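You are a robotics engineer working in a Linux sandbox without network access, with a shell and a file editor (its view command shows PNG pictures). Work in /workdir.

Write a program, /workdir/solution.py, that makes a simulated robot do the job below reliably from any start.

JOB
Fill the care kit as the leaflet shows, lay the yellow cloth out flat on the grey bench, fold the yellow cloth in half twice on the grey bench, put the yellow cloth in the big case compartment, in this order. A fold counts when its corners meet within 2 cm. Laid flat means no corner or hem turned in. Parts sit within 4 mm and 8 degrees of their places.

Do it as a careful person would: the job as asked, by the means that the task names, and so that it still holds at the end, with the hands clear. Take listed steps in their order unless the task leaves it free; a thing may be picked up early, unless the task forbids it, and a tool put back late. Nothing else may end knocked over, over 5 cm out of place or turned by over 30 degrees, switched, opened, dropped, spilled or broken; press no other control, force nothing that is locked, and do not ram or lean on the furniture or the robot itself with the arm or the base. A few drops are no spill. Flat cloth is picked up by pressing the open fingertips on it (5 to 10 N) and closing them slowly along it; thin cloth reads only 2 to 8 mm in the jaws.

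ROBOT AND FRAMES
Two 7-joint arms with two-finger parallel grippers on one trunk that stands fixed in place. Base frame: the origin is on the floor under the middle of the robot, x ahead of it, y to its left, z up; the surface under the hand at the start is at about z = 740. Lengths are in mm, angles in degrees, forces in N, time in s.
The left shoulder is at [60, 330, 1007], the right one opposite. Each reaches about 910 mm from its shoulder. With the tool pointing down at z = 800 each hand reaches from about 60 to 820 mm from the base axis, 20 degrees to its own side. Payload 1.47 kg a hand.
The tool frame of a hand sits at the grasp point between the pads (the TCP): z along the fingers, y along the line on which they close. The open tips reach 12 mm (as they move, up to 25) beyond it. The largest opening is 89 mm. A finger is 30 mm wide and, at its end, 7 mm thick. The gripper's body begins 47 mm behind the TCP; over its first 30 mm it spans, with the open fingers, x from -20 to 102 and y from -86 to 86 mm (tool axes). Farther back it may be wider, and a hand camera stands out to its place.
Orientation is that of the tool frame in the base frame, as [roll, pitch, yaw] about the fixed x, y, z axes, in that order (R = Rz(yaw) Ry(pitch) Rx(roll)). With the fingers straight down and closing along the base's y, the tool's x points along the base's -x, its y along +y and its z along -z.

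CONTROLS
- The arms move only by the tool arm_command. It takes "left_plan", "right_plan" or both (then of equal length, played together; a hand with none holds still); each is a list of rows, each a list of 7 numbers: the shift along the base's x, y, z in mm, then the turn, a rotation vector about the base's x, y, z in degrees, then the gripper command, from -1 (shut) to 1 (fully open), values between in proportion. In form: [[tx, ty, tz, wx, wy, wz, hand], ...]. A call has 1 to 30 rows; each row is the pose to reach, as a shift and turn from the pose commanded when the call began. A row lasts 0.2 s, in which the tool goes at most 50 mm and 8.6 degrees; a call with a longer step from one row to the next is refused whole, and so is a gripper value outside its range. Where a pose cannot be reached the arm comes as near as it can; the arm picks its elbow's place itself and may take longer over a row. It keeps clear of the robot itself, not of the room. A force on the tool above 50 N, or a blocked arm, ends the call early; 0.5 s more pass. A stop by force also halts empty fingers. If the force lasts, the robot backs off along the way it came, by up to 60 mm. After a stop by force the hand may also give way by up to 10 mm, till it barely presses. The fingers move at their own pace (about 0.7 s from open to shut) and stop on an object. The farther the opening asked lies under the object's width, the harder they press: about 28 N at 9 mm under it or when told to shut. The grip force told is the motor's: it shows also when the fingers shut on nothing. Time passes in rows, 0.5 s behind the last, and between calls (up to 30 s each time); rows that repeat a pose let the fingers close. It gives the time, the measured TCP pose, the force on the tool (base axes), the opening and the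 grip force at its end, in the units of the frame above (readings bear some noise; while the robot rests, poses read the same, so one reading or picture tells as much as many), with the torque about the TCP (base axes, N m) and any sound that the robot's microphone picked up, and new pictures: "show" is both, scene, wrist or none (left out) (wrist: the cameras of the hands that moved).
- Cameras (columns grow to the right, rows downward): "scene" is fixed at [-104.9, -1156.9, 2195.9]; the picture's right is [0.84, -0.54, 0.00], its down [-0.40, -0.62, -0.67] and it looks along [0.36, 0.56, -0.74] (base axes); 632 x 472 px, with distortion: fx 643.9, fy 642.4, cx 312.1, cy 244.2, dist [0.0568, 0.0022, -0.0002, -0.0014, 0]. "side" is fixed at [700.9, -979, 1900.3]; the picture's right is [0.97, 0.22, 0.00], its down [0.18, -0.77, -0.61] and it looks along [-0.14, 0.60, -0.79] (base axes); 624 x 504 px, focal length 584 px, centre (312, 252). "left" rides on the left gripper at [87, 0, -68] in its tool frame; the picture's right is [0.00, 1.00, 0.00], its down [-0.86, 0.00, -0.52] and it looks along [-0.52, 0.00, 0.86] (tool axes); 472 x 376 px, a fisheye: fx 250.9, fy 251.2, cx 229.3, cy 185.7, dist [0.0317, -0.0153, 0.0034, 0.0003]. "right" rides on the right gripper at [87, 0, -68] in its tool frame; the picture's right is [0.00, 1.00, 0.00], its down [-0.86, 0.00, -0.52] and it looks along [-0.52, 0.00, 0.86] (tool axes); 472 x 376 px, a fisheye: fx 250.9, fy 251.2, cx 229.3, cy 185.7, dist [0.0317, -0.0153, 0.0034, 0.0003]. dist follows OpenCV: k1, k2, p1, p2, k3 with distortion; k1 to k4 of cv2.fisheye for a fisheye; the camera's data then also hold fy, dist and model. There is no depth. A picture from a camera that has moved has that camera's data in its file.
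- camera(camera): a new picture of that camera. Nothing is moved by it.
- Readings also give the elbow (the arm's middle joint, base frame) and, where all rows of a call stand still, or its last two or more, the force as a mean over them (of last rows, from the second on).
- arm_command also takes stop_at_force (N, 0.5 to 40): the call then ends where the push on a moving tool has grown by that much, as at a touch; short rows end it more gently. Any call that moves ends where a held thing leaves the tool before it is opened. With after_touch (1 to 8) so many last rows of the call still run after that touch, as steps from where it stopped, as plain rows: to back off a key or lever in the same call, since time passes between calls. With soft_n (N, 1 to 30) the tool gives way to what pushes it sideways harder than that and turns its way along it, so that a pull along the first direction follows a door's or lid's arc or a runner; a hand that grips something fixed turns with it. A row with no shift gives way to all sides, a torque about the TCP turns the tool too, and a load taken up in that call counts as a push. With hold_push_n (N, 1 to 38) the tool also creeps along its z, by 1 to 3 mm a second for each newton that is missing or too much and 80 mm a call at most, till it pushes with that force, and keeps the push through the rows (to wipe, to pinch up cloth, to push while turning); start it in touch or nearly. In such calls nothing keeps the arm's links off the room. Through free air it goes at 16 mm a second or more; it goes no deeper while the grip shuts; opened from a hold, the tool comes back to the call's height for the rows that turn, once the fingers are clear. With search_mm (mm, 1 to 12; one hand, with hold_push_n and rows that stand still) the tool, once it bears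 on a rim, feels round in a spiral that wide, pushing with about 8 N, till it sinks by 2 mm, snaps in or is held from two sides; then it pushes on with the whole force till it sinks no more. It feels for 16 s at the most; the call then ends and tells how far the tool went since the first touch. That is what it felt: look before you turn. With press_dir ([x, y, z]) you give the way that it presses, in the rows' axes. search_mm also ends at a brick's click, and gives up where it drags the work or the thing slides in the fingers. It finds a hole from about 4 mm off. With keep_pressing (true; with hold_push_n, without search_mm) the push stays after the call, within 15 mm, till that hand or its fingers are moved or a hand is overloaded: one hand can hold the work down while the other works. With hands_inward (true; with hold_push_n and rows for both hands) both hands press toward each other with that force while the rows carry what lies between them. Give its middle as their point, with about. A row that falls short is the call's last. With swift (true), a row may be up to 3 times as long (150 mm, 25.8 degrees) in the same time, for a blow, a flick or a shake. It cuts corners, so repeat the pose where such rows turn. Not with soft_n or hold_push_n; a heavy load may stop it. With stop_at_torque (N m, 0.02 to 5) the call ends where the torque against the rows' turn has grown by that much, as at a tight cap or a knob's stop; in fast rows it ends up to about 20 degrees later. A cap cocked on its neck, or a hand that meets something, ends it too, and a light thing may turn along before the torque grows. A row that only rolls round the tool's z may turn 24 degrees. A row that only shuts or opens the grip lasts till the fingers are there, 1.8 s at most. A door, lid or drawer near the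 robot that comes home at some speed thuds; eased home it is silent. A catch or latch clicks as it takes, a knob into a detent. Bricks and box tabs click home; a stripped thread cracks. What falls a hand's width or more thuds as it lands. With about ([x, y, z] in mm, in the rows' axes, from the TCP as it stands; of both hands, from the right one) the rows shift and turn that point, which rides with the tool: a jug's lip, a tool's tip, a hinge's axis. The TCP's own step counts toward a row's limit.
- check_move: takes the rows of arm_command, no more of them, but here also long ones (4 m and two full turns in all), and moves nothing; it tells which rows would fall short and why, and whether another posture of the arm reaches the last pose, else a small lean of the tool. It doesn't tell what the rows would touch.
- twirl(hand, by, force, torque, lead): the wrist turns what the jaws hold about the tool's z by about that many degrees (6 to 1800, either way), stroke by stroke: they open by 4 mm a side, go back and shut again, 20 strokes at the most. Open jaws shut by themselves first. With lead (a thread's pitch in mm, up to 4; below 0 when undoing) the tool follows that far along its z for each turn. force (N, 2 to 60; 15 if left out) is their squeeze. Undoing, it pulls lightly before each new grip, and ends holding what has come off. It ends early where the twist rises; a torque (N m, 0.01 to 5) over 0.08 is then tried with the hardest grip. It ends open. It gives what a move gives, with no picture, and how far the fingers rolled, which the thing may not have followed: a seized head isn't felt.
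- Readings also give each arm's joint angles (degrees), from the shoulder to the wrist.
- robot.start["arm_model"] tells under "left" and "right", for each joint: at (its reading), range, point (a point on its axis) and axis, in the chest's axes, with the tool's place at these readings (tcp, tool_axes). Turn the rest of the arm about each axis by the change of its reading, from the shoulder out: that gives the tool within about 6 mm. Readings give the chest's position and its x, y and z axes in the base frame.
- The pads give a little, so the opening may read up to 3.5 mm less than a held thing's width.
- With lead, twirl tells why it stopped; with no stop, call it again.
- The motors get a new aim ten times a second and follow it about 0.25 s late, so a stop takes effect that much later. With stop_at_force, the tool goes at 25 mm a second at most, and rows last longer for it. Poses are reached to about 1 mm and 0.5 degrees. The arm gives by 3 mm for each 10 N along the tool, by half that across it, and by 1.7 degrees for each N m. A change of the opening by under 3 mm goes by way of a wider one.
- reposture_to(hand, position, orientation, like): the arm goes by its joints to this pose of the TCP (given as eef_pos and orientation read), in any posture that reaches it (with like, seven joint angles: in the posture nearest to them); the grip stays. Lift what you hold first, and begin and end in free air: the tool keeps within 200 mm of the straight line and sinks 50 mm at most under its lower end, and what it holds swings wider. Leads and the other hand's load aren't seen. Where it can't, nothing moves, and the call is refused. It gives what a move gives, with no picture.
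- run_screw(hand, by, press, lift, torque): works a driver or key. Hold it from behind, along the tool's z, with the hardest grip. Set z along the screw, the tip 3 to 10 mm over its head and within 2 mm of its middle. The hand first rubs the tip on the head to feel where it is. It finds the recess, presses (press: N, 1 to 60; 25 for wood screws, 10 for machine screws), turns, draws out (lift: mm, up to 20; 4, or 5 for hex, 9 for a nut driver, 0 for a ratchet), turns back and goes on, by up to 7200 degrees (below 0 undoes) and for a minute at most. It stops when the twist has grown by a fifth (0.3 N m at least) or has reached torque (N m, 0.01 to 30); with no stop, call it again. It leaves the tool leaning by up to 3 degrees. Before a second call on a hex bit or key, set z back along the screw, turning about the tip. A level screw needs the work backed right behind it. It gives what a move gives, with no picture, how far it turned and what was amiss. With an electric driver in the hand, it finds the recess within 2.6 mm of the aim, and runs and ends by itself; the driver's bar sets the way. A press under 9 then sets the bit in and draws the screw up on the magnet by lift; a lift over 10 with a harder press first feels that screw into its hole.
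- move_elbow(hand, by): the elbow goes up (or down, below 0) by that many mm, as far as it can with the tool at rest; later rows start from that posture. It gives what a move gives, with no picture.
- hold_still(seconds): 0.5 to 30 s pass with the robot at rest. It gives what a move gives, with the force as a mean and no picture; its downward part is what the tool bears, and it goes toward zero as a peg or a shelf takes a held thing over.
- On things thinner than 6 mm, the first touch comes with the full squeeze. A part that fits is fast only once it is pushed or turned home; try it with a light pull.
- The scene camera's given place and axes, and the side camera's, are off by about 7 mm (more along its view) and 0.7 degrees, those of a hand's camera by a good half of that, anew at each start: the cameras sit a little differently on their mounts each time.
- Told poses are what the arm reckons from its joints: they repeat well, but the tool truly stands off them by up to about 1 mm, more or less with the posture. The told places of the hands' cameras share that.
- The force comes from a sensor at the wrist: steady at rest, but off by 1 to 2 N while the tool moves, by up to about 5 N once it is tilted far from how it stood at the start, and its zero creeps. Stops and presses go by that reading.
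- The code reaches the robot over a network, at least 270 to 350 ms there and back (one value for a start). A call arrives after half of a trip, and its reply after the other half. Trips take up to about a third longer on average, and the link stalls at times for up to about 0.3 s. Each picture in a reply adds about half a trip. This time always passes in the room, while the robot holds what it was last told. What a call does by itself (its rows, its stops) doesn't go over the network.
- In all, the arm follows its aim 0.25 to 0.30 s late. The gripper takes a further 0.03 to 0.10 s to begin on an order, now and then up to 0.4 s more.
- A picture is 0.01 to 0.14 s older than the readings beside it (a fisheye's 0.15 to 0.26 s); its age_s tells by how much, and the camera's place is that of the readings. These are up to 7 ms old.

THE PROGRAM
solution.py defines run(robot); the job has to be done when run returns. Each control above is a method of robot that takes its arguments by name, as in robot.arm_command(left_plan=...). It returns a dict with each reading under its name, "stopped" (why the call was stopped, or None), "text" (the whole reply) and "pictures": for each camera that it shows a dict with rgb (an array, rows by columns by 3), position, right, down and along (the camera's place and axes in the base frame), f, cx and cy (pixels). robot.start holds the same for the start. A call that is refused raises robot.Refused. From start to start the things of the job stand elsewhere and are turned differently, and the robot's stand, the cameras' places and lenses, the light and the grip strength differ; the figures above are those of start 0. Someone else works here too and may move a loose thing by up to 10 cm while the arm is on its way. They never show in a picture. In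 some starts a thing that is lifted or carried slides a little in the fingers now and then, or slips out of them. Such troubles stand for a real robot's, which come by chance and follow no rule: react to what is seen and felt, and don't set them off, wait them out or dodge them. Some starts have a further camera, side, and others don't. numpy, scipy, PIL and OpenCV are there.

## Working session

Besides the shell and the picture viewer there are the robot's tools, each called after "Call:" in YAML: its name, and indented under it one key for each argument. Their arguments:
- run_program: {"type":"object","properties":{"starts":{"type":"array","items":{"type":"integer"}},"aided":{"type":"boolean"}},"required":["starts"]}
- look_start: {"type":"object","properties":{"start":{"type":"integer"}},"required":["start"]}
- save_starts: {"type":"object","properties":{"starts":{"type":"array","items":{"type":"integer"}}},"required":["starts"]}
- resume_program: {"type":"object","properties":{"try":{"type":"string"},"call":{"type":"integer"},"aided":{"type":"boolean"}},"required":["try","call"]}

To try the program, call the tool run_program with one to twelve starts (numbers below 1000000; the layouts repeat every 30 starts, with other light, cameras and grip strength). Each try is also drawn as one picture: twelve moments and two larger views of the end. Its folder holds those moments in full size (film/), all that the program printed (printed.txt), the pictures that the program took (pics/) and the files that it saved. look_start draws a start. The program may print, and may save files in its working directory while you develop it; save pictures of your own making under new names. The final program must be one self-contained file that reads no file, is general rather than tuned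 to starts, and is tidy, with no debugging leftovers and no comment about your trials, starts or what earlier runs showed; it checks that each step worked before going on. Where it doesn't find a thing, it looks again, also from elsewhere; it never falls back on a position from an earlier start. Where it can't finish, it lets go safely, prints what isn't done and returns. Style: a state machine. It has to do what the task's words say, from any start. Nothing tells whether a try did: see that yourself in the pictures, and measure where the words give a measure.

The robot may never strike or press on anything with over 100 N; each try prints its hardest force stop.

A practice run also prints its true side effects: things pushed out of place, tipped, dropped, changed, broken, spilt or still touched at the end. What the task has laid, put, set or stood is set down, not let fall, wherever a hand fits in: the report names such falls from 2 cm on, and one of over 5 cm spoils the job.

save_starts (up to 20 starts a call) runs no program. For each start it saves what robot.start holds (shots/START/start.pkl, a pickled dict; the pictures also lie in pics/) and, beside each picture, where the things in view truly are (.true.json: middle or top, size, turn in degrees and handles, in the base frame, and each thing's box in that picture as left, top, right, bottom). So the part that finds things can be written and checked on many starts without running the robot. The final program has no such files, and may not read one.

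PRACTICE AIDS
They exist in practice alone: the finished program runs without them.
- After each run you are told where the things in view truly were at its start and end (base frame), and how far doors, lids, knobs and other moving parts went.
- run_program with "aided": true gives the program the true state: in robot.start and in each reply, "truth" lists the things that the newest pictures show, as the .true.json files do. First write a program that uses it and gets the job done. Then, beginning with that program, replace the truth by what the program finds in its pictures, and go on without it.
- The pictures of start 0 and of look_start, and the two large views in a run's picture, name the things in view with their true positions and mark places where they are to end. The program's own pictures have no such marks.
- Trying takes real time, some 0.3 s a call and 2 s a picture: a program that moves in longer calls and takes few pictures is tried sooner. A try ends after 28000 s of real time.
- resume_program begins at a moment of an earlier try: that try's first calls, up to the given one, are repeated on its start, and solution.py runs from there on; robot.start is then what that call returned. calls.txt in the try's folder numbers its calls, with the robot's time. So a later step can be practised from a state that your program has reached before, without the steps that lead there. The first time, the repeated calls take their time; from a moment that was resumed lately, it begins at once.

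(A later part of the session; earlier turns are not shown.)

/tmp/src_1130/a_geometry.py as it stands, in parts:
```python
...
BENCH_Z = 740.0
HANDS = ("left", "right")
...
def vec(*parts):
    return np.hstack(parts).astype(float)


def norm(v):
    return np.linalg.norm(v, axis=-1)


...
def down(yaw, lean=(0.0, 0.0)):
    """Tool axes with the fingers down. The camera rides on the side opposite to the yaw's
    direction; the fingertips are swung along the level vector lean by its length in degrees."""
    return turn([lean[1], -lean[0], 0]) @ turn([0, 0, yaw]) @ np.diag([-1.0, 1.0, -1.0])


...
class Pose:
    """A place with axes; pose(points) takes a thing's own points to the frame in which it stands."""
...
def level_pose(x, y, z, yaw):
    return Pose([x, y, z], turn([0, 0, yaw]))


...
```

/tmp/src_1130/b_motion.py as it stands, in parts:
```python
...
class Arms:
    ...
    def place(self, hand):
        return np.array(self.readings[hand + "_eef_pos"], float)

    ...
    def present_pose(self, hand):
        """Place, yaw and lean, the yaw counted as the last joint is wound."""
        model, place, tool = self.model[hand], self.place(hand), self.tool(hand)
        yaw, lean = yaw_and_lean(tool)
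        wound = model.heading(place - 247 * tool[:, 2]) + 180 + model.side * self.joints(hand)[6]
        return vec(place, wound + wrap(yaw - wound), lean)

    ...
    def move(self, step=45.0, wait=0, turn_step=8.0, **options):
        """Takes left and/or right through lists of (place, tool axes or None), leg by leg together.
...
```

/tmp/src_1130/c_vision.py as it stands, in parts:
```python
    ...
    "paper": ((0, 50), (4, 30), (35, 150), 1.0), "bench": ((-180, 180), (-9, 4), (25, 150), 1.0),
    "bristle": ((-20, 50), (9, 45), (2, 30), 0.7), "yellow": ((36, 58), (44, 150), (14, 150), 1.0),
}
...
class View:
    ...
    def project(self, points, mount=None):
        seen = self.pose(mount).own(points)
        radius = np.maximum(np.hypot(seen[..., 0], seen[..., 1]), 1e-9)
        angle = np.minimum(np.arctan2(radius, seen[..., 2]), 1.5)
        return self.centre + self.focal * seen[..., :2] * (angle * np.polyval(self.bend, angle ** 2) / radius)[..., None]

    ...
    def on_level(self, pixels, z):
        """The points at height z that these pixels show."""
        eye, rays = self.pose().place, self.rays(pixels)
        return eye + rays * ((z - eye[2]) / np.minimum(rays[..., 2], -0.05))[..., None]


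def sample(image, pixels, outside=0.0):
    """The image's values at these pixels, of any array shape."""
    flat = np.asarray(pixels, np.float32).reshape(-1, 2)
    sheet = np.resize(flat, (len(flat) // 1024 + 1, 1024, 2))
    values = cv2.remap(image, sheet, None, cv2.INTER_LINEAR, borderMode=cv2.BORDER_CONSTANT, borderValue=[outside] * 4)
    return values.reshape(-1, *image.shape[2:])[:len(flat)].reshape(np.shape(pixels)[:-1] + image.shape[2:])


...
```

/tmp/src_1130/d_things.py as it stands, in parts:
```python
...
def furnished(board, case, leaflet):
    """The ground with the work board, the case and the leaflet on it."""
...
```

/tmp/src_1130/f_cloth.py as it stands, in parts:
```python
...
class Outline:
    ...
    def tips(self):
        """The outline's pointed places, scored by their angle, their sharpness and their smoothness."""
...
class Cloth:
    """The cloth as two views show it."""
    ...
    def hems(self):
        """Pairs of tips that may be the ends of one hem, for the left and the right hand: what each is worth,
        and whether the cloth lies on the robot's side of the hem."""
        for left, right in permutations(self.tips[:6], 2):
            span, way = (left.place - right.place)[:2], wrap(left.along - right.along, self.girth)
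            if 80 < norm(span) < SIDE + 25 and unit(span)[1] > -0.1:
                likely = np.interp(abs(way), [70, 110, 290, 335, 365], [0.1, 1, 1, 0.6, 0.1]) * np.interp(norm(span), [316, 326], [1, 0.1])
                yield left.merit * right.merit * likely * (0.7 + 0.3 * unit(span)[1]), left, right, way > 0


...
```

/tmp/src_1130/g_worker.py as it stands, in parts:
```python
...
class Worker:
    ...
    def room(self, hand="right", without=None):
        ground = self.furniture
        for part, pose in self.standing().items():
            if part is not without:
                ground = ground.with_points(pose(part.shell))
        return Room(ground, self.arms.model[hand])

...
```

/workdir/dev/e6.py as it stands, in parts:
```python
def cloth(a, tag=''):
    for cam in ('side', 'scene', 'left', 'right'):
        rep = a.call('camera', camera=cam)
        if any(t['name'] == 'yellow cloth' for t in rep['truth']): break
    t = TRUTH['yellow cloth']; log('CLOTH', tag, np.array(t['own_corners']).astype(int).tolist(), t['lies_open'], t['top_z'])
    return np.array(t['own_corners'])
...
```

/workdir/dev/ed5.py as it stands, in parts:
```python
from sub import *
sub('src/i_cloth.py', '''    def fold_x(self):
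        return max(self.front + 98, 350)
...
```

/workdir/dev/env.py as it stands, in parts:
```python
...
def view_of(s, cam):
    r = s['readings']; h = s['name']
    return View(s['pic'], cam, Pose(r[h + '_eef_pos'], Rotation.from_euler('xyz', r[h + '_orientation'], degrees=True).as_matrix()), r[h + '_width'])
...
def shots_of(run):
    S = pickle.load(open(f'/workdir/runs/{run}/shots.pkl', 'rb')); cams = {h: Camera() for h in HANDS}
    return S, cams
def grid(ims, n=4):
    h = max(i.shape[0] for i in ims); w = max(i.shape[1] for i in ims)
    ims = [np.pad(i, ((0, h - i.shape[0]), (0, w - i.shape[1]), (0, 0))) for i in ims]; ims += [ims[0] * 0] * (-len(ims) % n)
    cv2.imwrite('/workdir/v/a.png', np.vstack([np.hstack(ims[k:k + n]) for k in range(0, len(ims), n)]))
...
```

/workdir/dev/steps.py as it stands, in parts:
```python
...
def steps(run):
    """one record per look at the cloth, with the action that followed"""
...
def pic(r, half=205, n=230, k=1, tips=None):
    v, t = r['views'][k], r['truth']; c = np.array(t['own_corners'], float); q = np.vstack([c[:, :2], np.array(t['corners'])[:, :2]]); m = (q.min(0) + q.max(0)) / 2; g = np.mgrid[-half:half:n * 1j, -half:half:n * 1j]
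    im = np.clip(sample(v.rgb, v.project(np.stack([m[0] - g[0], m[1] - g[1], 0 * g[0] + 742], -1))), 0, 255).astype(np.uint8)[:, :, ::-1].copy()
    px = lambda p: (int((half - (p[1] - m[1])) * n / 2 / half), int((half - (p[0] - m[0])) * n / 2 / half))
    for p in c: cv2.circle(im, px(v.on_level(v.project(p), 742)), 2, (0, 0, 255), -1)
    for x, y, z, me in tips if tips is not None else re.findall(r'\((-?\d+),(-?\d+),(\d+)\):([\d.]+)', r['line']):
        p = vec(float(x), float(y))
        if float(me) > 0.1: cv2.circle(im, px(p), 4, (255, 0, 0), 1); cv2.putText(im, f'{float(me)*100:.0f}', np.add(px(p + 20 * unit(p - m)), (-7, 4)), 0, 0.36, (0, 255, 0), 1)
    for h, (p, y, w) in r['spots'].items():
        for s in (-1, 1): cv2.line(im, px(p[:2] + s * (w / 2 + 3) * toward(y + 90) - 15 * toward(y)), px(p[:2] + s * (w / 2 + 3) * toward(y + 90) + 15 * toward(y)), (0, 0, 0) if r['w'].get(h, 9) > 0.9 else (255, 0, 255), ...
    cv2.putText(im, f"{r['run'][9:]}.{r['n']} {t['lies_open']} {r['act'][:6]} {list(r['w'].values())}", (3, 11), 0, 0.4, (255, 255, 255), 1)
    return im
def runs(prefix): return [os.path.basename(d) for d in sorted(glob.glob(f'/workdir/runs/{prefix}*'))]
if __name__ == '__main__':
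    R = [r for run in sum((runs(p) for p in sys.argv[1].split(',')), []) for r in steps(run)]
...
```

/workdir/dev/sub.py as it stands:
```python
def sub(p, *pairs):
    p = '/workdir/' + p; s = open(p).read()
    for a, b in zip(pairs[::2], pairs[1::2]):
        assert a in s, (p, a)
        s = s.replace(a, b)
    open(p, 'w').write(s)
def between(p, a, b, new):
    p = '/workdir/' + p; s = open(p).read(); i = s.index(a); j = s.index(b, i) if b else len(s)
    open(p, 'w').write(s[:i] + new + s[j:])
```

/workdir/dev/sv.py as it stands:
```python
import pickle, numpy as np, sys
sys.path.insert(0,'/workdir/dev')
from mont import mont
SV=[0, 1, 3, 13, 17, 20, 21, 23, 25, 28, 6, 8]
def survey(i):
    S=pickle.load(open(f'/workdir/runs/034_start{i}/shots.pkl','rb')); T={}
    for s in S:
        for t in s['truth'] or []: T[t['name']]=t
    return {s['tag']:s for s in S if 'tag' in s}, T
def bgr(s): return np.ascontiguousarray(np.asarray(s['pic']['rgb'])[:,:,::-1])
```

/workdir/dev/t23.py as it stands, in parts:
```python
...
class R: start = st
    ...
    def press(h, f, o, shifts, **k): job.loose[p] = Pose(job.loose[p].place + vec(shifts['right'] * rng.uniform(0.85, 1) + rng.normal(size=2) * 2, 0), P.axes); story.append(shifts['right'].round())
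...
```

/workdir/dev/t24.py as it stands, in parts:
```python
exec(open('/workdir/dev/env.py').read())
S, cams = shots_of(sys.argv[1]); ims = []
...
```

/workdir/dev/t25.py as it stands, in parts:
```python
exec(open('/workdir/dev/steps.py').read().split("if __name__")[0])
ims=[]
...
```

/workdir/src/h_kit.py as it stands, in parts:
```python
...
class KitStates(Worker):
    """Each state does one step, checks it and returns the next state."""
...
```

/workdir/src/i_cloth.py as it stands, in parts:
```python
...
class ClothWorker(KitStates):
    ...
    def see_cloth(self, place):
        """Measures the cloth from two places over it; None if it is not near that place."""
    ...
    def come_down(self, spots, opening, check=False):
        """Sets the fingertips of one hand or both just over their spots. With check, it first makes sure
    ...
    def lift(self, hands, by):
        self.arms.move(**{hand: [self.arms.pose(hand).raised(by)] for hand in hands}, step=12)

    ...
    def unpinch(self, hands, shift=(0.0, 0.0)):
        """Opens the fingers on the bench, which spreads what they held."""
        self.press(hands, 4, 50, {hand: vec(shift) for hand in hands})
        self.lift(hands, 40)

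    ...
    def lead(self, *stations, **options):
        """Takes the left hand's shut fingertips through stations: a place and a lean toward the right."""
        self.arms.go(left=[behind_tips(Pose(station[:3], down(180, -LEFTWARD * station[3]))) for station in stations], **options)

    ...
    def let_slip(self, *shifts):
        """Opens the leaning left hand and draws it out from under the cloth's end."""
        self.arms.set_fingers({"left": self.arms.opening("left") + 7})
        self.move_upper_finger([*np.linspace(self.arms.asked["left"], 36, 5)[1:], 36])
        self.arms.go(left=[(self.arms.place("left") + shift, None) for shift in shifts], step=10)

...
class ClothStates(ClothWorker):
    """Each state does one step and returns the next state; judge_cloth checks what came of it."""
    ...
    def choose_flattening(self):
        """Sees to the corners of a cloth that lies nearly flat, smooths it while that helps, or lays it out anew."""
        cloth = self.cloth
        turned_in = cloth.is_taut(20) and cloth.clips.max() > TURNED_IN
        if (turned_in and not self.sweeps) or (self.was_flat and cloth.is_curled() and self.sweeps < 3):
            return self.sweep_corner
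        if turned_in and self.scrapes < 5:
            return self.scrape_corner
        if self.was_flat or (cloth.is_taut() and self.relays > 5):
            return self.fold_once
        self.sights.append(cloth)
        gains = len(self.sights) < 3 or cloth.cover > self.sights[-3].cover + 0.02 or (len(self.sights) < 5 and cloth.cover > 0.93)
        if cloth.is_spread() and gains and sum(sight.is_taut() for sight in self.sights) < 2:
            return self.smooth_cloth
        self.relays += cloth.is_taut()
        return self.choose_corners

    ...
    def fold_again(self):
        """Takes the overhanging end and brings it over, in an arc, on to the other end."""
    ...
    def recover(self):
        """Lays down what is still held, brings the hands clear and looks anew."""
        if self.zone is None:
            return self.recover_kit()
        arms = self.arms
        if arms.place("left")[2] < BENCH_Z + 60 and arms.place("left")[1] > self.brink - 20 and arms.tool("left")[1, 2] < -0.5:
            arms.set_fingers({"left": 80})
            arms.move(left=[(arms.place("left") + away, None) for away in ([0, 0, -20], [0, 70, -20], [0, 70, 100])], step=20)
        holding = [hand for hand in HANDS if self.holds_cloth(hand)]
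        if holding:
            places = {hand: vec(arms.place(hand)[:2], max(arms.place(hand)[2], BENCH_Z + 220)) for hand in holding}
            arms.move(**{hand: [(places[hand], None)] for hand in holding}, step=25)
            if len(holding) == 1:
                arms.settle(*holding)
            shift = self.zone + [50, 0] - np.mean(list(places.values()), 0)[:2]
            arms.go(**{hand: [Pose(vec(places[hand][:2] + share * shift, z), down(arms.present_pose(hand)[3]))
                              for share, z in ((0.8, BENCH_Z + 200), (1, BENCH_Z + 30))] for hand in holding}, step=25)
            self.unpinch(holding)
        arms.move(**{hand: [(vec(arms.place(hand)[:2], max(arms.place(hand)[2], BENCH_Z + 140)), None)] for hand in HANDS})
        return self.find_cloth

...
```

```bash
cd /workdir; cat > dev/t26.py <<'EOF'
exec(open('/workdir/dev/steps.py').read().split("if __name__")[0])
ims=[]
for run in sys.argv[1:]:
    R=steps(run); n=next(i for i,r in enumerate(R) if r.get('truth') and np.ptp(np.array(r['truth']['own_corners'])[:,:2],axis=0).max()<40)
    for r,half in ((R[n-1],None),(R[n],110)):
        c=np.array(r['truth']['own_corners'],float); v=r['views'][0]
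        if half is None: m=c[np.argsort(c[:,1])[2:]].mean(0)[:2]+[70,-50]; half=110
        else: m=c.mean(0)[:2]+[70,70]
        g=np.mgrid[-half:half:380j,-half:half:380j]
        im=np.clip(sample(v.rgb,v.project(np.stack([m[0]-g[0],m[1]-g[1],0*g[0]+744],-1))),0,255)
        im=np.clip((im-im[190,190].mean()*0.6)*2.2+60,0,255).astype(np.uint8)[:,:,::-1].copy()
        for k in range(4):
            p=v.on_level(v.project(c[k]),744); q=(int((half-(p[1]-m[1]))*190/half),int((half-(p[0]-m[0]))*190/half)); cv2.circle(im,q,3,(0,0,255),-1); cv2.putText(im,str(k),q,0,0.5,(255,0,0),1)
        cv2.putText(im,run,(3,14),0,0.5,(0,0,0),2); ims.append(im)
grid(ims,4)
EOF
OMP_NUM_THREADS=1 python dev/t26.py 051_start116 051_start105 050_start67 050_start80 051_start112 051_start92
```

```text
(no output)
```

View /workdir/v/a.png

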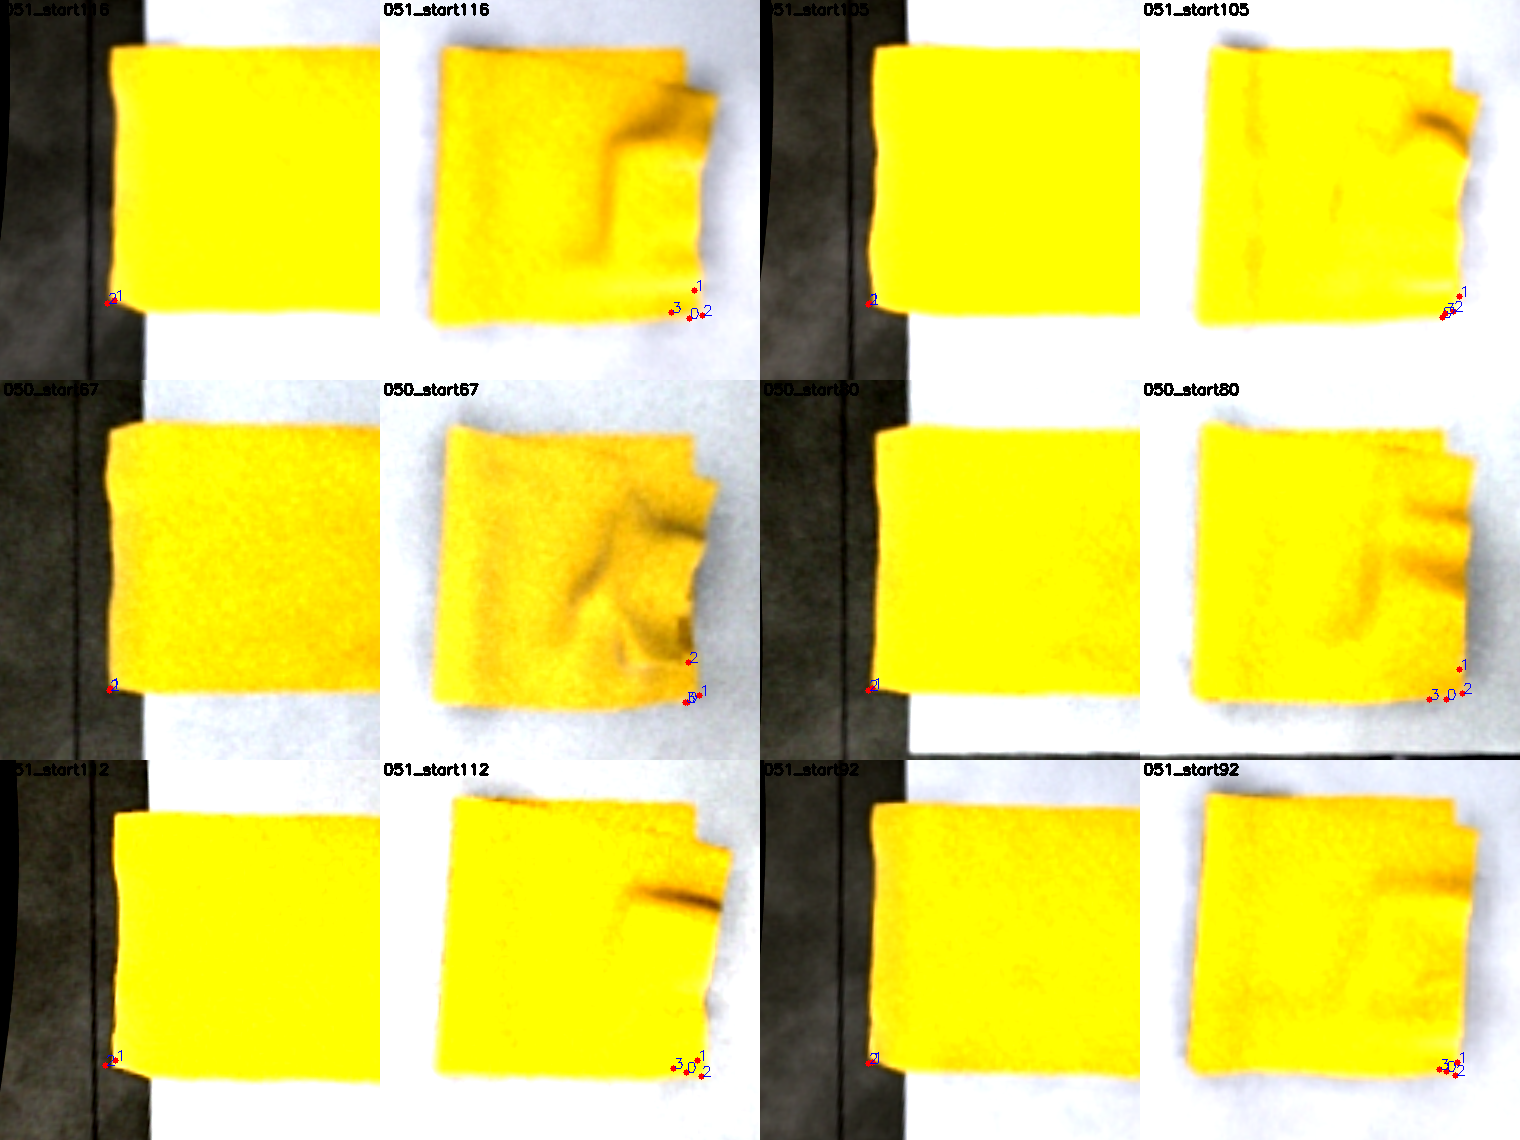

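```bash
cd /workdir; cat > dev/ed6.py <<'EOF'
from sub import *
sub('src/c_vision.py', '"yellow": ((36, 58), (44, 150), (14, 150), 1.0)', '"yellow": ((36, 68), (44, 150), (14, 250), 1.0)')
sub('src/f_cloth.py', '''        for left, right in permutations(self.tips[:6], 2):
''', '''        short = 0.4 if self.cover > 0.7 else 1.0
        for left, right in permutations(self.tips[:6], 2):
''', '''                likely = np.interp(abs(way), [70, 110, 290, 335, 365], [0.1, 1, 1, 0.6, 0.1]) * np.interp(norm(span), [316, 326], [1, 0.1])
''', '''                likely = np.interp(abs(way), [70, 110, 272, 292, 335, 365], [0.1, short, short, 1, 0.6, 0.1])
                likely *= np.interp(norm(span), [316, 326], [1, 0.1])
''')
sub('src/i_cloth.py', 'if turned_in and self.scrapes < 5:', 'if turned_in and self.sights and self.scrapes < 6:')
between('src/i_cloth.py', '            shift = self.zone + [50, 0] - np.mean', '            self.unpinch(holding)', '''            shift = self.zone + [0, -110 * (holding == ["right"])] - np.mean(list(places.values()), 0)[:2]
            arms.move(**{hand: [Pose(vec(places[hand][:2] + 0.8 * shift, BENCH_Z + 200), down(arms.present_pose(hand)[3]))] for hand in holding}, step=25)
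            arms.move(**{hand: [(vec(arms.place(hand)[:2] + 0.2 * shift, BENCH_Z + 30), None)] for hand in holding}, step=25)
''')
EOF
cd dev; python ed6.py; cd ..; cat dev/res4.py; grep -n "STATE\|front" runs/051_start112/log.txt | head -30 | cut -c1-200; grep -n "STATE fold_again" -B8 -A22 runs/051_start112/log.txt | head -48 | cut -c1-250; grep -n "lay_out: stopped" -B12 runs/051_start98/log.txt | cut -c1-250
```

```text
def _resume(s):
    s.case = level_pose(343.6, -349.9, 782, 0.21); s.board = s.case @ Pose([72, 0, -30]); s.leaflet = s.board @ Pose([258, 0, -12])
    s.furniture = furnished(s.board, s.case, s.leaflet); s.rooms = {hand: s.room(hand) for hand in HANDS}
    s.cameras['left'].mount = vec(1.041, -3.538, 1.06, -0.412, -0.017, -0.017)
    s.front, s.brink = 189.0, 495.1; s.zone = s.choose_zone(); s.goal = vec(430, 70)
    return s.judge_cloth
KitStates.get_ready = _resume
ClothStates.fold_once = lambda s: None
ClothStates.choose_corners = lambda s: None
ClothStates.finish = lambda s: None
LIMIT[0] = 238 + 130
1:STATE get_ready
5:STATE find_case
15:STATE find_parts
26:STATE choose_move
28:STATE measure_bench
38:STATE choose_zone
39:   > measure_bench front 288.0 brink 593.5 zone [526. 170.] case [ 441.1 -250.5  782. ] mount [-1.347, -1.641, 13.788, -0.053, 0.601, 0.037] cpu0.3
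40:STATE find_cloth
48:STATE choose_step
49:STATE choose_flattening
50:STATE choose_corners
51:STATE fetch_corner
62:STATE judge_cloth
70:STATE choose_step
71:STATE choose_flattening
72:STATE choose_corners
73:STATE lay_out
87:STATE judge_cloth
95:STATE choose_step
96:STATE choose_flattening
97:STATE fold_once
111:STATE judge_cloth
119:STATE choose_step
120:STATE slide_strip
127:STATE judge_cloth
134:STATE choose_step
135:STATE slide_strip
136:STATE fold_again
149:STATE judge_cloth
156:STATE choose_step
128-  #89 [223.3 r4] arm_com   L [477.5, 441.1, 1086.4] y-90 j7 85 w88.8 F[-0.4, -0.3, -0.3] 
129-  #90 [None r2] camera left shot26 
130-  #91 [226.2 r3] arm_com   L [328.0, 440.2, 1086.5] y-90 j7 86 w88.8 F[-0.2, -0.4, -0.1] 
131-  #92 [None r2] camera left shot27 
132-   > see_cloth f1 cover 0.48 whole True len [152, 310, 154, 306] rag 3.8 clip 1.9 quad [[340, 309], [492, 307], [498, 617], [345, 615]] h [0, 0, 0, 0] tips (339,310,744):0.92 (494,307,744):0.86 (500,617,744):0.66
133-        TRUE 0.51 z745 [[337, 308, 741], [351, 619, 732], [346, 626, 726], [339, 315, 741]] GAPS 03:7 12:10 cpu0.1
134-STATE choose_step
135-STATE slide_strip
136:STATE fold_again
137-  #93 [231.7 r7] arm_com   L [416.6, 647.3, 911.6] y180 j7 -31 w80.0 F[-0.1, -0.4, -0.4] 
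138-  #94 [235.6 r6] repostu   L [416.6, 647.4, 911.8] y180 j7 -57 w80.0 F[0.1, 0.1, -0.4] 
139-  #95 [237.3 r2] arm_com   L [415.2, 647.0, 761.3] y-180 j7 -64 w80.0 F[-0.4, 0.0, -0.5] 
140-  #96 [239.4 r3] arm_com   L [417.1, 600.6, 738.9] y-180 j7 -66 w80.0 F[-0.1, 0.3, -0.3] 
141-  #97 [242.7 r16] arm_com   L [415.6, 589.5, 781.9] y180 j7 -64 w80.0 F[0.2, -0.1, -0.6] 
142-  #98 [245.7 r29] arm_com   L [416.5, 619.4, 756.7] y180 j7 -65 w2.8 F[-0.6, -1.1, 5.6] 
143-   > scoop (array([416.4, 598.9, 742.4,  55. ]), 2.8) cpu0.1
144-  #99 [248.9 r38] arm_com   L [410.9, 478.4, 884.4] y-180 j7 -33 w2.1 F[-0.1, 0.1, -0.4] 
145-  #100 [253.6 r50] arm_com   L [407.5, 334.3, 772.2] y-180 j7 65 w2.1 F[-0.5, -0.3, 0.1] 
146-  #101 [259.8 r43] arm_com   L [407.3, 334.5, 772.3] y-180 j7 65 w8.5 F[-0.4, -0.4, 0.2] 
147-  #102 [261.6 r14] arm_com   L [407.1, 344.9, 779.8] y-180 j7 63 w36.1 F[-0.6, -0.2, 0.2] 
148-  #103 [264.5 r17] arm_com   L [407.5, 300.0, 840.5] y-180 j7 53 w35.6 F[-0.5, 0.0, 0.3] 
149-STATE judge_cloth
150-  #104 [269.1 r6] arm_com   L [477.6, 360.5, 1086.1] y-90 j7 85 w88.8 F[-0.2, 0.0, -0.1] 
151-  #105 [None r2] camera left shot28 
152-  #106 [272.0 r3] arm_com   L [327.7, 359.6, 1086.1] y-90 j7 72 w88.8 F[-0.1, -0.1, -0.2] 
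153-  #107 [None r2] camera left shot29 
154-   > see_cloth f2 cover 0.24 whole True len [154, 159, 159, 149] rag 3.7 clip 20.6 quad [[334, 311], [487, 291], [497, 449], [338, 460]] h [0, 0, 7, 2] tips (338,306,747):0.93 (339,459,749):0.89 (492,312,747):0.86 (465,290,747):0.77 (496,449,754)
155-        TRUE 0.26 z771 [[336, 315, 741], [343, 309, 742], [334, 307, 743], [338, 322, 740]] GAPS 03:7 12:9 01:9 23:15 02:8 13:14 cpu0.1
156-STATE choose_step
157-STATE choose_flattening
158-STATE choose_corners
--
235-  #161 [401.7 r5] arm_com   L [477.7, 440.7, 1086.7] y-90 j7 88 w88.8 F[-0.4, -0.1, -0.1] 
236-  #162 [None r2] camera left shot38 
237-  #163 [404.6 r3] arm_com   L [327.9, 441.1, 1086.6] y-90 j7 94 w88.8 F[-0.1, -0.4, -0.4] 
238-  #164 [None r2] camera left shot39 
239-   > see_cloth f1 cover 0.48 whole True len [151, 297, 154, 311] rag 3.2 clip 3.2 quad [[341, 308], [492, 309], [496, 606], [342, 619]] h [0, 0, 0, 0] tips (340,313,744):0.91 (494,309,744):0.89 (499,610,744):0.65
240-        TRUE 0.52 z746 [[345, 623, 725], [340, 314, 741], [337, 311, 742], [342, 625, 729]] GAPS 03:5 12:4 cpu0.1
241-STATE choose_step
242-STATE slide_strip
243:STATE fold_again
244-  #165 [409.9 r6] arm_com   L [414.6, 646.4, 912.5] y180 j7 -18 w80.0 F[0.0, -0.3, -0.4] 
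245-  #166 [414.0 r6] repostu   L [414.4, 646.3, 912.8] y180 j7 -57 w80.0 F[0.2, -0.2, -0.7] 
246-  #167 [415.7 r2] arm_com   L [414.6, 647.4, 762.0] y-180 j7 -64 w80.0 F[0.2, 0.0, -0.1] 
247-  #168 [417.7 r3] arm_com   L [413.8, 600.3, 738.6] y-180 j7 -65 w80.0 F[-0.1, 0.0, -0.5] 
248-  #169 [420.9 r15] arm_com   L [413.6, 589.7, 781.2] y180 j7 -64 w80.0 F[0.0, 0.1, -0.4] 
249-  #170 [423.9 r26] arm_com   L [415.7, 619.3, 757.0] y180 j7 -65 w2.1 F[-0.2, -1.6, 8.2] 
250-   > scoop (array([415.7, 598.7, 742.8,  55. ]), 2.1) cpu0.0
179-STATE choose_step
180-STATE choose_flattening
181-STATE choose_corners
182-STATE lay_out
183-  #121 [345.2 r9] arm_com   L [588.0, 459.5, 860.4] y162 j7 -38 w39.5 F[-0.3, -0.1, -0.4] R [458.0, 236.1, 861.0] y-133 j7 12 w39.9 F[-0.7, -0.3, 0.4] 
184-  #122 [346.4 r2] arm_com   L [609.7, 438.4, 844.1] y162 j7 -36 w39.5 F[0.1, -0.6, -0.2] R [439.1, 257.4, 843.7] y-132 j7 14 w39.9 F[-0.5, -0.7, 0.8] 
185-  #123 [347.7 r2] arm_com   L [610.6, 438.1, 790.1] y162 j7 -38 w39.5 F[0.1, -0.4, 0.8] R [438.8, 257.9, 790.8] y-132 j7 15 w39.9 F[-0.3, -0.6, 0.9] 
186-  #124 [349.2 r8] arm_com   L [610.3, 438.9, 766.6] y162 j7 -39 w39.9 F[-0.3, -0.6, 0.6] R [439.1, 257.2, 766.2] y-133 j7 15 w39.9 F[-0.3, -0.7, 0.8] 
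187-  #125 [357.8 r59] arm_com   L [611.7, 438.8, 766.5] y162 j7 -39 w1.1 F[-2.0, -0.6, 7.6] R [439.3, 258.9, 765.7] y-132 j7 15 w1.9 F[-0.3, 1.0, 5.9] 
188-  #126 [359.4 r10] arm_com   L [609.7, 438.3, 783.6] y162 j7 -38 w1.1 F[0.1, -0.3, -0.4] R [438.8, 256.7, 782.6] y-132 j7 15 w1.9 F[-0.4, -0.3, 0.3] 
189-   > pinch [('left', [610.0, 438.0], 1.1), ('right', [439.0, 257.0], 1.9)] cpu0.0
190-  #127 [362.6 r24] arm_com   L [515.1, 395.4, 857.5] y-139 j7 29 w0.0 F[-0.1, -0.8, 0.8] R [428.6, 161.4, 855.2] y-109 j7 -10 w1.9 F[-0.4, -2.0, -0.9] stopped in row 13 (left hand): the held thing left the tool; the commanded 
191:PRINT lay_out: stopped in row 13 (left hand): the held thing left the tool; the commanded pose is now the measured one
```

```bash
cd /workdir; sed -n 96,101p runs/051_start112/calls.txt | cut -c1-160; cat dev/log.py | head -70; cat > dev/res5.py <<'EOF'

def _resume(s):
    s.case = level_pose(441.1, -250.5, 782, 0); s.board = s.case @ Pose([72, 0, -30]); s.leaflet = s.board @ Pose([258, 0, -12])
    s.furniture = furnished(s.board, s.case, s.leaflet); s.rooms = {hand: s.room(hand) for hand in HANDS}
    s.cameras['left'].mount = vec(-1.347, -1.641, 13.788, -0.053, 0.601, 0.037)
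    s.front, s.brink = 288.0, 593.5; s.zone = vec(526, 170); s.folds = 1
    s.cloth = Cloth.__new__(Cloth); s.cloth.corners = np.array([[340, 309], [492, 307], [498, 617], [345, 615]], float)
    s.scoop = lambda x: vec(416.4, 598.9, 742.4, 55); s.arms.asked['left'] = 0.0
    s.fold_again()
    s.cloth = s.see_cloth(s.goal)
    for opening, ahead, shift, force in EXPERIMENT:
        s.arms.asked['left'] = opening
        s.come_down({'left': Pose([417 + ahead, 312 + 22, BENCH_Z + 8], down(270))}, opening)
        s.press(['left'], force, 85, {'left': vec(shift, 0)})
        s.lift(['left'], 45)
        s.cloth = s.see_cloth(s.goal)
    return None
KitStates.get_ready = _resume
ClothStates.finish = lambda s: None
LIMIT[0] = 250 + 130
EXPERIMENT = [(6, 5, 15, 3), (55, 15, 15, 3)]
EOF
./mk res5
```

```text
96 239.4 s arm_command
97 242.7 s arm_command
98 245.7 s arm_command
99 248.9 s arm_command
100 253.6 s arm_command
101 259.8 s arm_command

IDS={0: [390.2, 37.1, 1080.1], 1: [446.7, 120.7, 1045.0], 2: [458.3, 64.5, 1003.2], 3: [436.1, 154.7, 1043.3], 4: [375.2, 111.3, 1082.3], 5: [443.9, 130.0, 1006.1], 6: [385.0, 71.3, 1082.6], 7: [427.5, 177.1, 1065.0], 8: [465.5, 258.7, 1006.6], 9: [376.8, 105.6, 1073.5], 10: [409.2, 216.1, 1054.6], 11: [409.6, 215.2, 1024.5], 12: [413.9, 205.7, 1073.8], 13: [453.0, 95.2, 1008.0], 14: [381.1, 91.6, 1056.9], 15: [445.9, 123.8, 1014.9], 16: [388.1, 52.9, 1072.0], 17: [447.7, 117.7, 1051.4], 18: [422.3, 190.7, 1086.5], 19: [415.1, 205.7, 1058.5], 20: [479.5, 235.7, 1010.5], 21: [437.2, 151.9, 1048.4], 22: [362.3, 147.7, 1094.4], 23: [375.9, 107.7, 1091.6], 24: [469.9, 138.4, 1002.6], 25: [416.9, 200.3, 1069.5], 26: [429.4, 174.6, 1070.9], 27: [390.4, 31.1, 1095.3], 28: [365.9, 139.4, 1097.1], 29: [451.9, 99.5, 1050.6]}

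import pickle, builtins, time
def which(robot): return min(IDS,key=lambda i: np.linalg.norm(np.subtract(IDS[i],robot.start['left_eef_pos'])))
LOG = open('log.txt', 'w'); TRUTH = {}; SHOTS = []
def log(*a): builtins.print(*a, file=LOG, flush=True)
def note(rep):
    for t in rep.get('truth') or []: TRUTH[t['name']] = t
    for name, p in (rep.get('pictures') or {}).items():
        SHOTS.append(dict(name=name, pic=p, truth=rep.get('truth'), readings={k: v for k, v in (rep if 'left_eef_pos' in rep else LAST[0]).items() if k not in ('pictures', 'truth')}))
LAST = [None]; LIMIT = [1e9]
class Spy:
    def __init__(s, robot):
        s._r = robot; s.start = robot.start; s.Refused = robot.Refused; s.n = 0; LAST[0] = robot.start; note(robot.start)
    def __getattr__(s, name):
        def f(**k):
            t = time.time(); s.n += 1
            try: rep = getattr(s._r, name)(**k)
            except s.Refused as e:
                log('  #', s.n, name, 'REFUSED', e); raise
            note(rep)
            if (rep.get('clock') or 0) > LIMIT[0]: raise TimeoutError('dev limit')
            hs = [h for h in HANDS if h + '_plan' in k or k.get('hand') == h]
            if 'left_eef_pos' in rep: LAST[0] = rep
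            extra = [l for l in rep['text'].split('\n') if 'reach' in l or 'sound' in l or 'heard' in l or 'short' in l]
            log(f"  #{s.n} [{rep.get('clock')} r{time.time()-t:.0f}] {name[:7]}", k.get('camera', ''), f'shot{len(SHOTS)-1}' if rep.get('pictures') else '', *[f"{h[0].upper()} {rep[h+'_eef_pos']} y{yaw_and_lean(Rotation.from_euler('xyz', rep[h+'_orientation'], degrees=True).as_matrix())[0]:.0f} j7 {rep[h+'_joint angles'][6]:.0f} w{rep[h+'_width']} F{rep[h+'_force']}" for h in hs if h + '_eef_pos' in rep], (rep['stopped'] or '')[:75], *extra)
            return rep
        return f
def dump(): pickle.dump(SHOTS, open('shots.pkl', 'wb'))
def ticket(name):
    import os
    for n in range(100):
        try: os.mkdir(f'/tmp/ticket_{name}_{n}'); return n
        except FileExistsError: pass
```

Call:
resume_program:
  try: "051_start112"
  call: 98
  aided: true

```text
start 112: the program ran to its end; ended at 303 s after 27 calls; force stops 0; side effects: none; picture: runs/052_start112/film.png
truly, at the start (base frame, mm): wax tin middle [648.0, -43.0, 759.0], turned 99.0 degrees; round sponge middle [615.0, -172.0, 767.0], turned 135.0 degrees; oil bottle middle [702.0, -453.0, 778.0], turned 82.0 degrees; grease tub middle [597.0, -338.0, 770.0], turned -170.0 degrees; paint bottle middle [641.0, -411.0, 777.0], turned -117.0 degrees; saddle brush middle [693.0, -241.0, 768.0], turned 70.0 degrees; yellow cloth middle [532.0, 327.0, 756.0], its own corners [[414.0, 295.0, 741.0], [502.0, 319.0, 742.0], [657.0, 418.0, 741.0], [552.0, 258.0, 741.0]], 25% lying open; grey bench top [685.0, -50.0, 740.0], turned -90.0 degrees; big case compartment top [443.0, -187.0, 757.0], turned -90.0 degrees; care kit case middle [443.0, -250.0, 767.0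], turned -90.0 degrees; care kit work board middle [515.0, -250.0, 746.0], turned -90.0 degrees; care kit leaflet middle [881.0, -222.0, 873.0], turned -91.0 degrees
truly, at the end (base frame, mm): wax tin middle [648.0, -43.0, 759.0], turned 99.0 degrees; round sponge middle [615.0, -172.0, 767.0], turned 135.0 degrees; oil bottle middle [702.0, -453.0, 778.0], turned 82.0 degrees; grease tub middle [597.0, -338.0, 770.0], turned -170.0 degrees; paint bottle middle [641.0, -411.0, 777.0], turned -117.0 degrees; saddle brush middle [693.0, -241.0, 768.0], turned 70.0 degrees; yellow cloth middle [410.0, 385.0, 743.0], its own corners [[335.0, 315.0, 742.0], [334.0, 315.0, 743.0], [324.0, 316.0, 742.0], [337.0, 322.0, 741.0]], 27% lying open; grey bench top [685.0, -50.0, 740.0], turned -90.0 degrees; big case compartment top [443.0, -187.0, 757.0], turned -90.0 degrees; care kit case middle [443.0, -250.0, 767.0], turned -90.0 degrees; care kit work board middle [515.0, -250.0, 746.0], turned -90.0 degrees
```

```bash
cd /workdir; cat > dev/t27.py <<'EOF'
exec(open('/workdir/dev/env.py').read())
ims=[]
for run in sys.argv[1:]:
    S,cams=shots_of(run); cams['left'].mount=vec(-1.347, -1.641, 13.788, -0.053, 0.601, 0.037)
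    for k,s in enumerate([s for s in S if s['name']=='left' and s['readings']['left_eef_pos'][2]>1050 and s['readings']['left_eef_pos'][0]>440]):
        v=view_of(s,cams['left']); half=110; m=vec(417,385); g=np.mgrid[-half:half:330j,-half:half:330j]
        im=sample(v.rgb,v.project(np.stack([m[0]-g[0],m[1]-g[1],0*g[0]+746],-1)))
        im=np.clip((im/np.median(im[100:230,100:230,0])*200-120)*2.2+30,0,255).astype(np.uint8)[:,:,::-1].copy()
        for t in s['truth'] or []:
            for c in np.array(t.get('own_corners',[]),float):
                p=v.on_level(v.project(c),746); cv2.circle(im,(int((half-(p[1]-m[1]))*165/half),int((half-(p[0]-m[0]))*165/half)),3,(0,0,255),-1)
        cv2.putText(im,f'{run} {k}',(3,14),0,0.5,(255,0,0),2); ims.append(im)
grid(ims,min(len(ims),5))
EOF
OMP_NUM_THREADS=1 python dev/t27.py 052_start112; grep -A1 "see_cloth" runs/052_start112/log.txt | cut -c1-260
```

```text
   > see_cloth f2 cover 0.24 whole True len [154, 155, 159, 153] rag 3.4 clip 12.6 quad [[336, 309], [490, 298], [497, 452], [338, 462]] h [0, 0, 9, 2] tips (339,307,747):0.92 (338,461,749):0.85 (474,297,747):0.70 (493,315,747):0.69 (497,451,756):0.55
        TRUE 0.26 z758 [[337, 314, 741], [347, 309, 743], [336, 308, 743], [339, 321, 740]] GAPS 03:7 12:11 01:11 23:13 02:6 13:14 cpu0.1
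--
   > see_cloth f2 cover 0.25 whole True len [164, 155, 158, 153] rag 3.5 clip 11.9 quad [[325, 315], [488, 297], [497, 451], [339, 467]] h [0, 0, 11, 0] tips (340,466,747):0.90 (327,315,747):0.90 (492,314,747):0.56 (474,298,747):0.51 (496,451,758):0.47
        TRUE 0.27 z756 [[335, 315, 742], [334, 315, 743], [324, 316, 742], [337, 322, 741]] GAPS 03:7 12:10 01:1 23:14 02:11 13:7 cpu0.1
--
   > see_cloth f2 cover 0.25 whole True len [164, 154, 158, 152] rag 3.3 clip 11.6 quad [[324, 315], [488, 297], [497, 451], [339, 466]] h [0, 0, 11, 0] tips (328,315,747):0.90 (340,466,747):0.88 (475,299,747):0.61 (492,314,747):0.57 (495,451,758):0.50
        TRUE 0.27 z756 [[335, 315, 742], [334, 315, 743], [324, 316, 742], [337, 322, 741]] GAPS 03:7 12:10 01:1 23:14 02:11 13:7 cpu0.1
```

View /workdir/v/a.png

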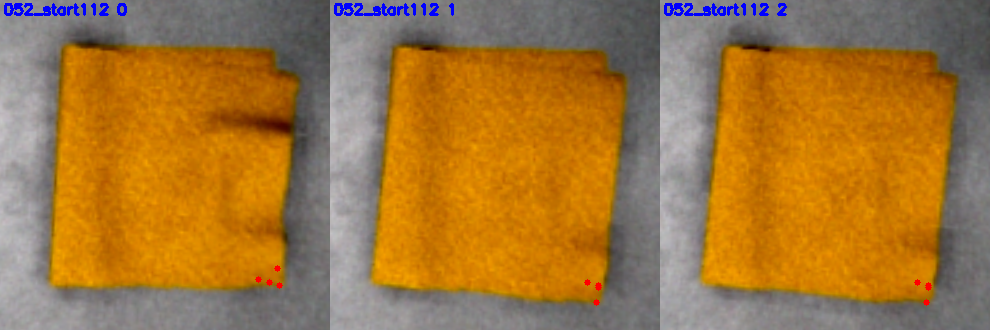

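```bash
cd /workdir; sed -i 's/^EXPERIMENT = .*/EXPERIMENT = [(4, -5, 33, 3), (4, 5, -33, 3)]/; s/force, 85, {.left.: vec(shift, 0)})/force, 70, {"left": vec(shift, 0)}, pace=2.5)/' dev/res5.py; grep -n "s.press" dev/res5.py; ./mk res5
```

```text
14:        s.press(['left'], force, 70, {"left": vec(shift, 0)}, pace=2.5)
```

Call:
resume_program:
  try: "051_start112"
  call: 98
  aided: true

```text
start 112: the program ran to its end; ended at 308 s after 28 calls; force stops 0; side effects: none; picture: runs/053_start112/film.png
truly, at the start (base frame, mm): wax tin middle [648.0, -43.0, 759.0], turned 99.0 degrees; round sponge middle [615.0, -172.0, 767.0], turned 135.0 degrees; oil bottle middle [702.0, -453.0, 778.0], turned 82.0 degrees; grease tub middle [597.0, -338.0, 770.0], turned -170.0 degrees; paint bottle middle [641.0, -411.0, 777.0], turned -117.0 degrees; saddle brush middle [693.0, -241.0, 768.0], turned 70.0 degrees; yellow cloth middle [532.0, 327.0, 756.0], its own corners [[414.0, 295.0, 741.0], [502.0, 319.0, 742.0], [657.0, 418.0, 741.0], [552.0, 258.0, 741.0]], 25% lying open; grey bench top [685.0, -50.0, 740.0], turned -90.0 degrees; big case compartment top [443.0, -187.0, 757.0], turned -90.0 degrees; care kit case middle [443.0, -250.0, 767.0], turned -90.0 degrees; care kit work board middle [515.0, -250.0, 746.0], turned -90.0 degrees; care kit leaflet middle [881.0, -222.0, 873.0], turned -91.0 degrees
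truly, at the end (base frame, mm): wax tin middle [648.0, -43.0, 759.0], turned 99.0 degrees; round sponge middle [615.0, -172.0, 767.0], turned 135.0 degrees; oil bottle middle [702.0, -453.0, 778.0], turned 82.0 degrees; grease tub middle [597.0, -338.0, 770.0], turned -170.0 degrees; paint bottle middle [641.0, -411.0, 777.0], turned -117.0 degrees; saddle brush middle [693.0, -241.0, 768.0], turned 70.0 degrees; yellow cloth middle [429.0, 373.0, 744.0], its own corners [[356.0, 301.0, 741.0], [373.0, 292.0, 743.0], [377.0, 284.0, 743.0], [357.0, 308.0, 741.0]], 26% lying open; grey bench top [685.0, -50.0, 740.0], turned -90.0 degrees; big case compartment top [443.0, -187.0, 757.0], turned -90.0 degrees; care kit case middle [443.0, -250.0, 767.0], turned -90.0 degrees; care kit work board middle [515.0, -250.0, 746.0], turned -90.0 degrees
```

```bash
cd /workdir; OMP_NUM_THREADS=1 python dev/t27.py 053_start112; grep -A1 "see_cloth" runs/053_start112/log.txt | cut -c1-260
```

```text
   > see_cloth f2 cover 0.24 whole True len [153, 160, 159, 153] rag 9.9 clip 20.6 quad [[336, 303], [489, 289], [496, 449], [336, 456]] h [0, 0, 5, 5] tips (494,312,747):0.87 (342,301,747):0.84 (339,455,752):0.81 (495,449,752):0.68 (467,288,747):0.63
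        TRUE 0.26 z770 [[337, 312, 741], [350, 303, 742], [339, 301, 742], [339, 319, 740]] GAPS 03:7 12:11 01:15 23:18 02:11 13:19 cpu0.1
--
   > see_cloth f2 cover 0.24 whole True len [160, 150, 150, 158] rag 5.9 clip 18.0 quad [[358, 440], [374, 281], [522, 303], [515, 453]] h [7, 0, 0, 7] tips (510,292,747):0.75 (371,304,747):0.70 (515,452,754):0.55 (524,317,747):0.46 (357,440,754):0.42
        TRUE 0.26 z764 [[369, 301, 741], [387, 292, 743], [397, 280, 741], [370, 307, 741]] GAPS 03:6 12:15 01:20 23:38 02:35 13:22 cpu0.1
--
   > see_cloth f2 cover 0.24 whole True len [158, 149, 153, 158] rag 3.6 clip 15.8 quad [[348, 442], [360, 284], [509, 296], [507, 449]] h [4, 0, 0, 6] tips (355,304,747):0.79 (493,290,747):0.75 (348,443,751):0.63 (378,285,747):0.63 (506,449,753):0.59
        TRUE 0.26 z760 [[356, 301, 741], [373, 292, 743], [377, 284, 743], [357, 308, 741]] GAPS 03:7 12:8 01:19 23:31 02:27 13:22 cpu0.1
```

View /workdir/v/a.png

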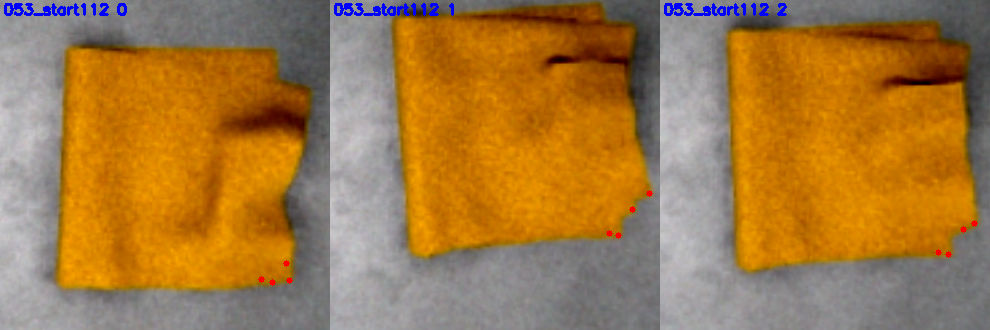

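```bash
cd /workdir; sed -i 's/^EXPERIMENT = .*/EXPERIMENT = []/' dev/res5.py; cat > dev/ed7.py <<'EOF'
from sub import *
between('src/i_cloth.py', '        last = vec(other_end + along', '        self.let_slip([0, -35, 8]', '''        last = vec(other_end + along * (end[1] - first[1] + 22) - [7, 0], BENCH_Z + 11, -50)
        landing = last + vec(30 * along, 2, 0)
        arc = np.radians(np.linspace(15, 180, 12))
        stations = first + np.outer((1 - np.cos(arc)) / 2, landing - first) + np.outer(np.sin(arc), [0, 0, 115, 0])
        stations[:, 3] = np.interp(arc, [0, np.pi], [first[3], last[3]])
        self.lead(*stations[:6], step=22)
        self.lead(*stations[6:], last, step=15, wait=1)
''')
EOF
cp src/i_cloth.py /tmp/i_cloth_1305.py; cd dev; python ed7.py; cd ..; ./mk res5
```

```text
(no output)
```

Call:
resume_program:
  try: "051_start112"
  call: 98
  aided: true

```text
start 112: the program ran to its end; ended at 269 s after 9 calls; force stops 0; side effects: none; picture: runs/054_start112/film.png
truly, at the start (base frame, mm): wax tin middle [648.0, -43.0, 759.0], turned 99.0 degrees; round sponge middle [615.0, -172.0, 767.0], turned 135.0 degrees; oil bottle middle [702.0, -453.0, 778.0], turned 82.0 degrees; grease tub middle [597.0, -338.0, 770.0], turned -170.0 degrees; paint bottle middle [641.0, -411.0, 777.0], turned -117.0 degrees; saddle brush middle [693.0, -241.0, 768.0], turned 70.0 degrees; yellow cloth middle [532.0, 327.0, 756.0], its own corners [[414.0, 295.0, 741.0], [502.0, 319.0, 742.0], [657.0, 418.0, 741.0], [552.0, 258.0, 741.0]], 25% lying open; grey bench top [685.0, -50.0, 740.0], turned -90.0 degrees; big case compartment top [443.0, -187.0, 757.0], turned -90.0 degrees; care kit case middle [443.0, -250.0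, 767.0], turned -90.0 degrees; care kit work board middle [515.0, -250.0, 746.0], turned -90.0 degrees; care kit leaflet middle [881.0, -222.0, 873.0], turned -91.0 degrees
truly, at the end (base frame, mm): wax tin middle [648.0, -43.0, 759.0], turned 99.0 degrees; round sponge middle [615.0, -172.0, 767.0], turned 135.0 degrees; oil bottle middle [702.0, -453.0, 778.0], turned 82.0 degrees; grease tub middle [597.0, -338.0, 770.0], turned -170.0 degrees; paint bottle middle [641.0, -411.0, 777.0], turned -117.0 degrees; saddle brush middle [693.0, -241.0, 768.0], turned 70.0 degrees; yellow cloth middle [413.0, 392.0, 743.0], its own corners [[337.0, 314.0, 741.0], [344.0, 325.0, 743.0], [340.0, 321.0, 744.0], [339.0, 320.0, 741.0]], 26% lying open; grey bench top [685.0, -50.0, 740.0], turned -90.0 degrees; big case compartment top [443.0, -187.0, 757.0], turned -90.0 degrees; care kit case middle [443.0, -250.0, 767.0], turned -90.0 degrees; care kit work board middle [515.0, -250.0, 746.0], turned -90.0 degrees
```

```bash
cd /workdir; OMP_NUM_THREADS=1 python dev/t27.py 054_start112; cat runs/054_start112/log.txt | cut -c1-260
```

```text
STATE get_ready
STATE fold_again
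  #1 [249.1 r33] arm_com   L [412.4, 492.1, 884.7] y-180 j7 -28 w2.1 F[0.2, 0.1, -0.5] 
  #2 [254.3 r58] arm_com   L [410.0, 331.3, 767.8] y180 j7 74 w2.1 F[-0.4, -0.2, 0.3] 
  #3 [255.9 r12] arm_com   L [409.9, 331.4, 767.8] y180 j7 74 w8.5 F[-0.5, -0.4, 0.4] 
  #4 [257.8 r15] arm_com   L [410.1, 341.5, 777.8] y180 j7 72 w36.1 F[-0.5, -0.1, 0.3] 
  #5 [260.6 r13] arm_com   L [409.4, 296.1, 837.8] y-180 j7 66 w36.1 F[-0.5, -0.4, 0.3] 
  #6 [265.7 r7] arm_com   L [478.1, 360.1, 1086.5] y-90 j7 86 w88.8 F[-0.3, -0.1, -0.1] 
  #7 [None r2] camera left shot0 
  #8 [268.8 r5] arm_com   L [327.3, 359.8, 1086.5] y-90 j7 75 w88.8 F[-0.2, 0.0, -0.1] 
  #9 [None r2] camera left shot1 
   > see_cloth f2 cover 0.24 whole True len [150, 153, 158, 155] rag 3.3 clip 3.0 quad [[340, 314], [490, 313], [496, 466], [338, 469]] h [0, 0, 7, 1] tips (493,313,747):0.81 (339,313,747):0.78 (338,469,748):0.67 (496,466,754):0.49
        TRUE 0.26 z759 [[337, 314, 741], [344, 325, 743], [340, 321, 744], [339, 320, 741]] GAPS 03:6 12:5 01:13 23:3 02:8 13:7 cpu0.1
STATE finish
CPU 0.677973268
```

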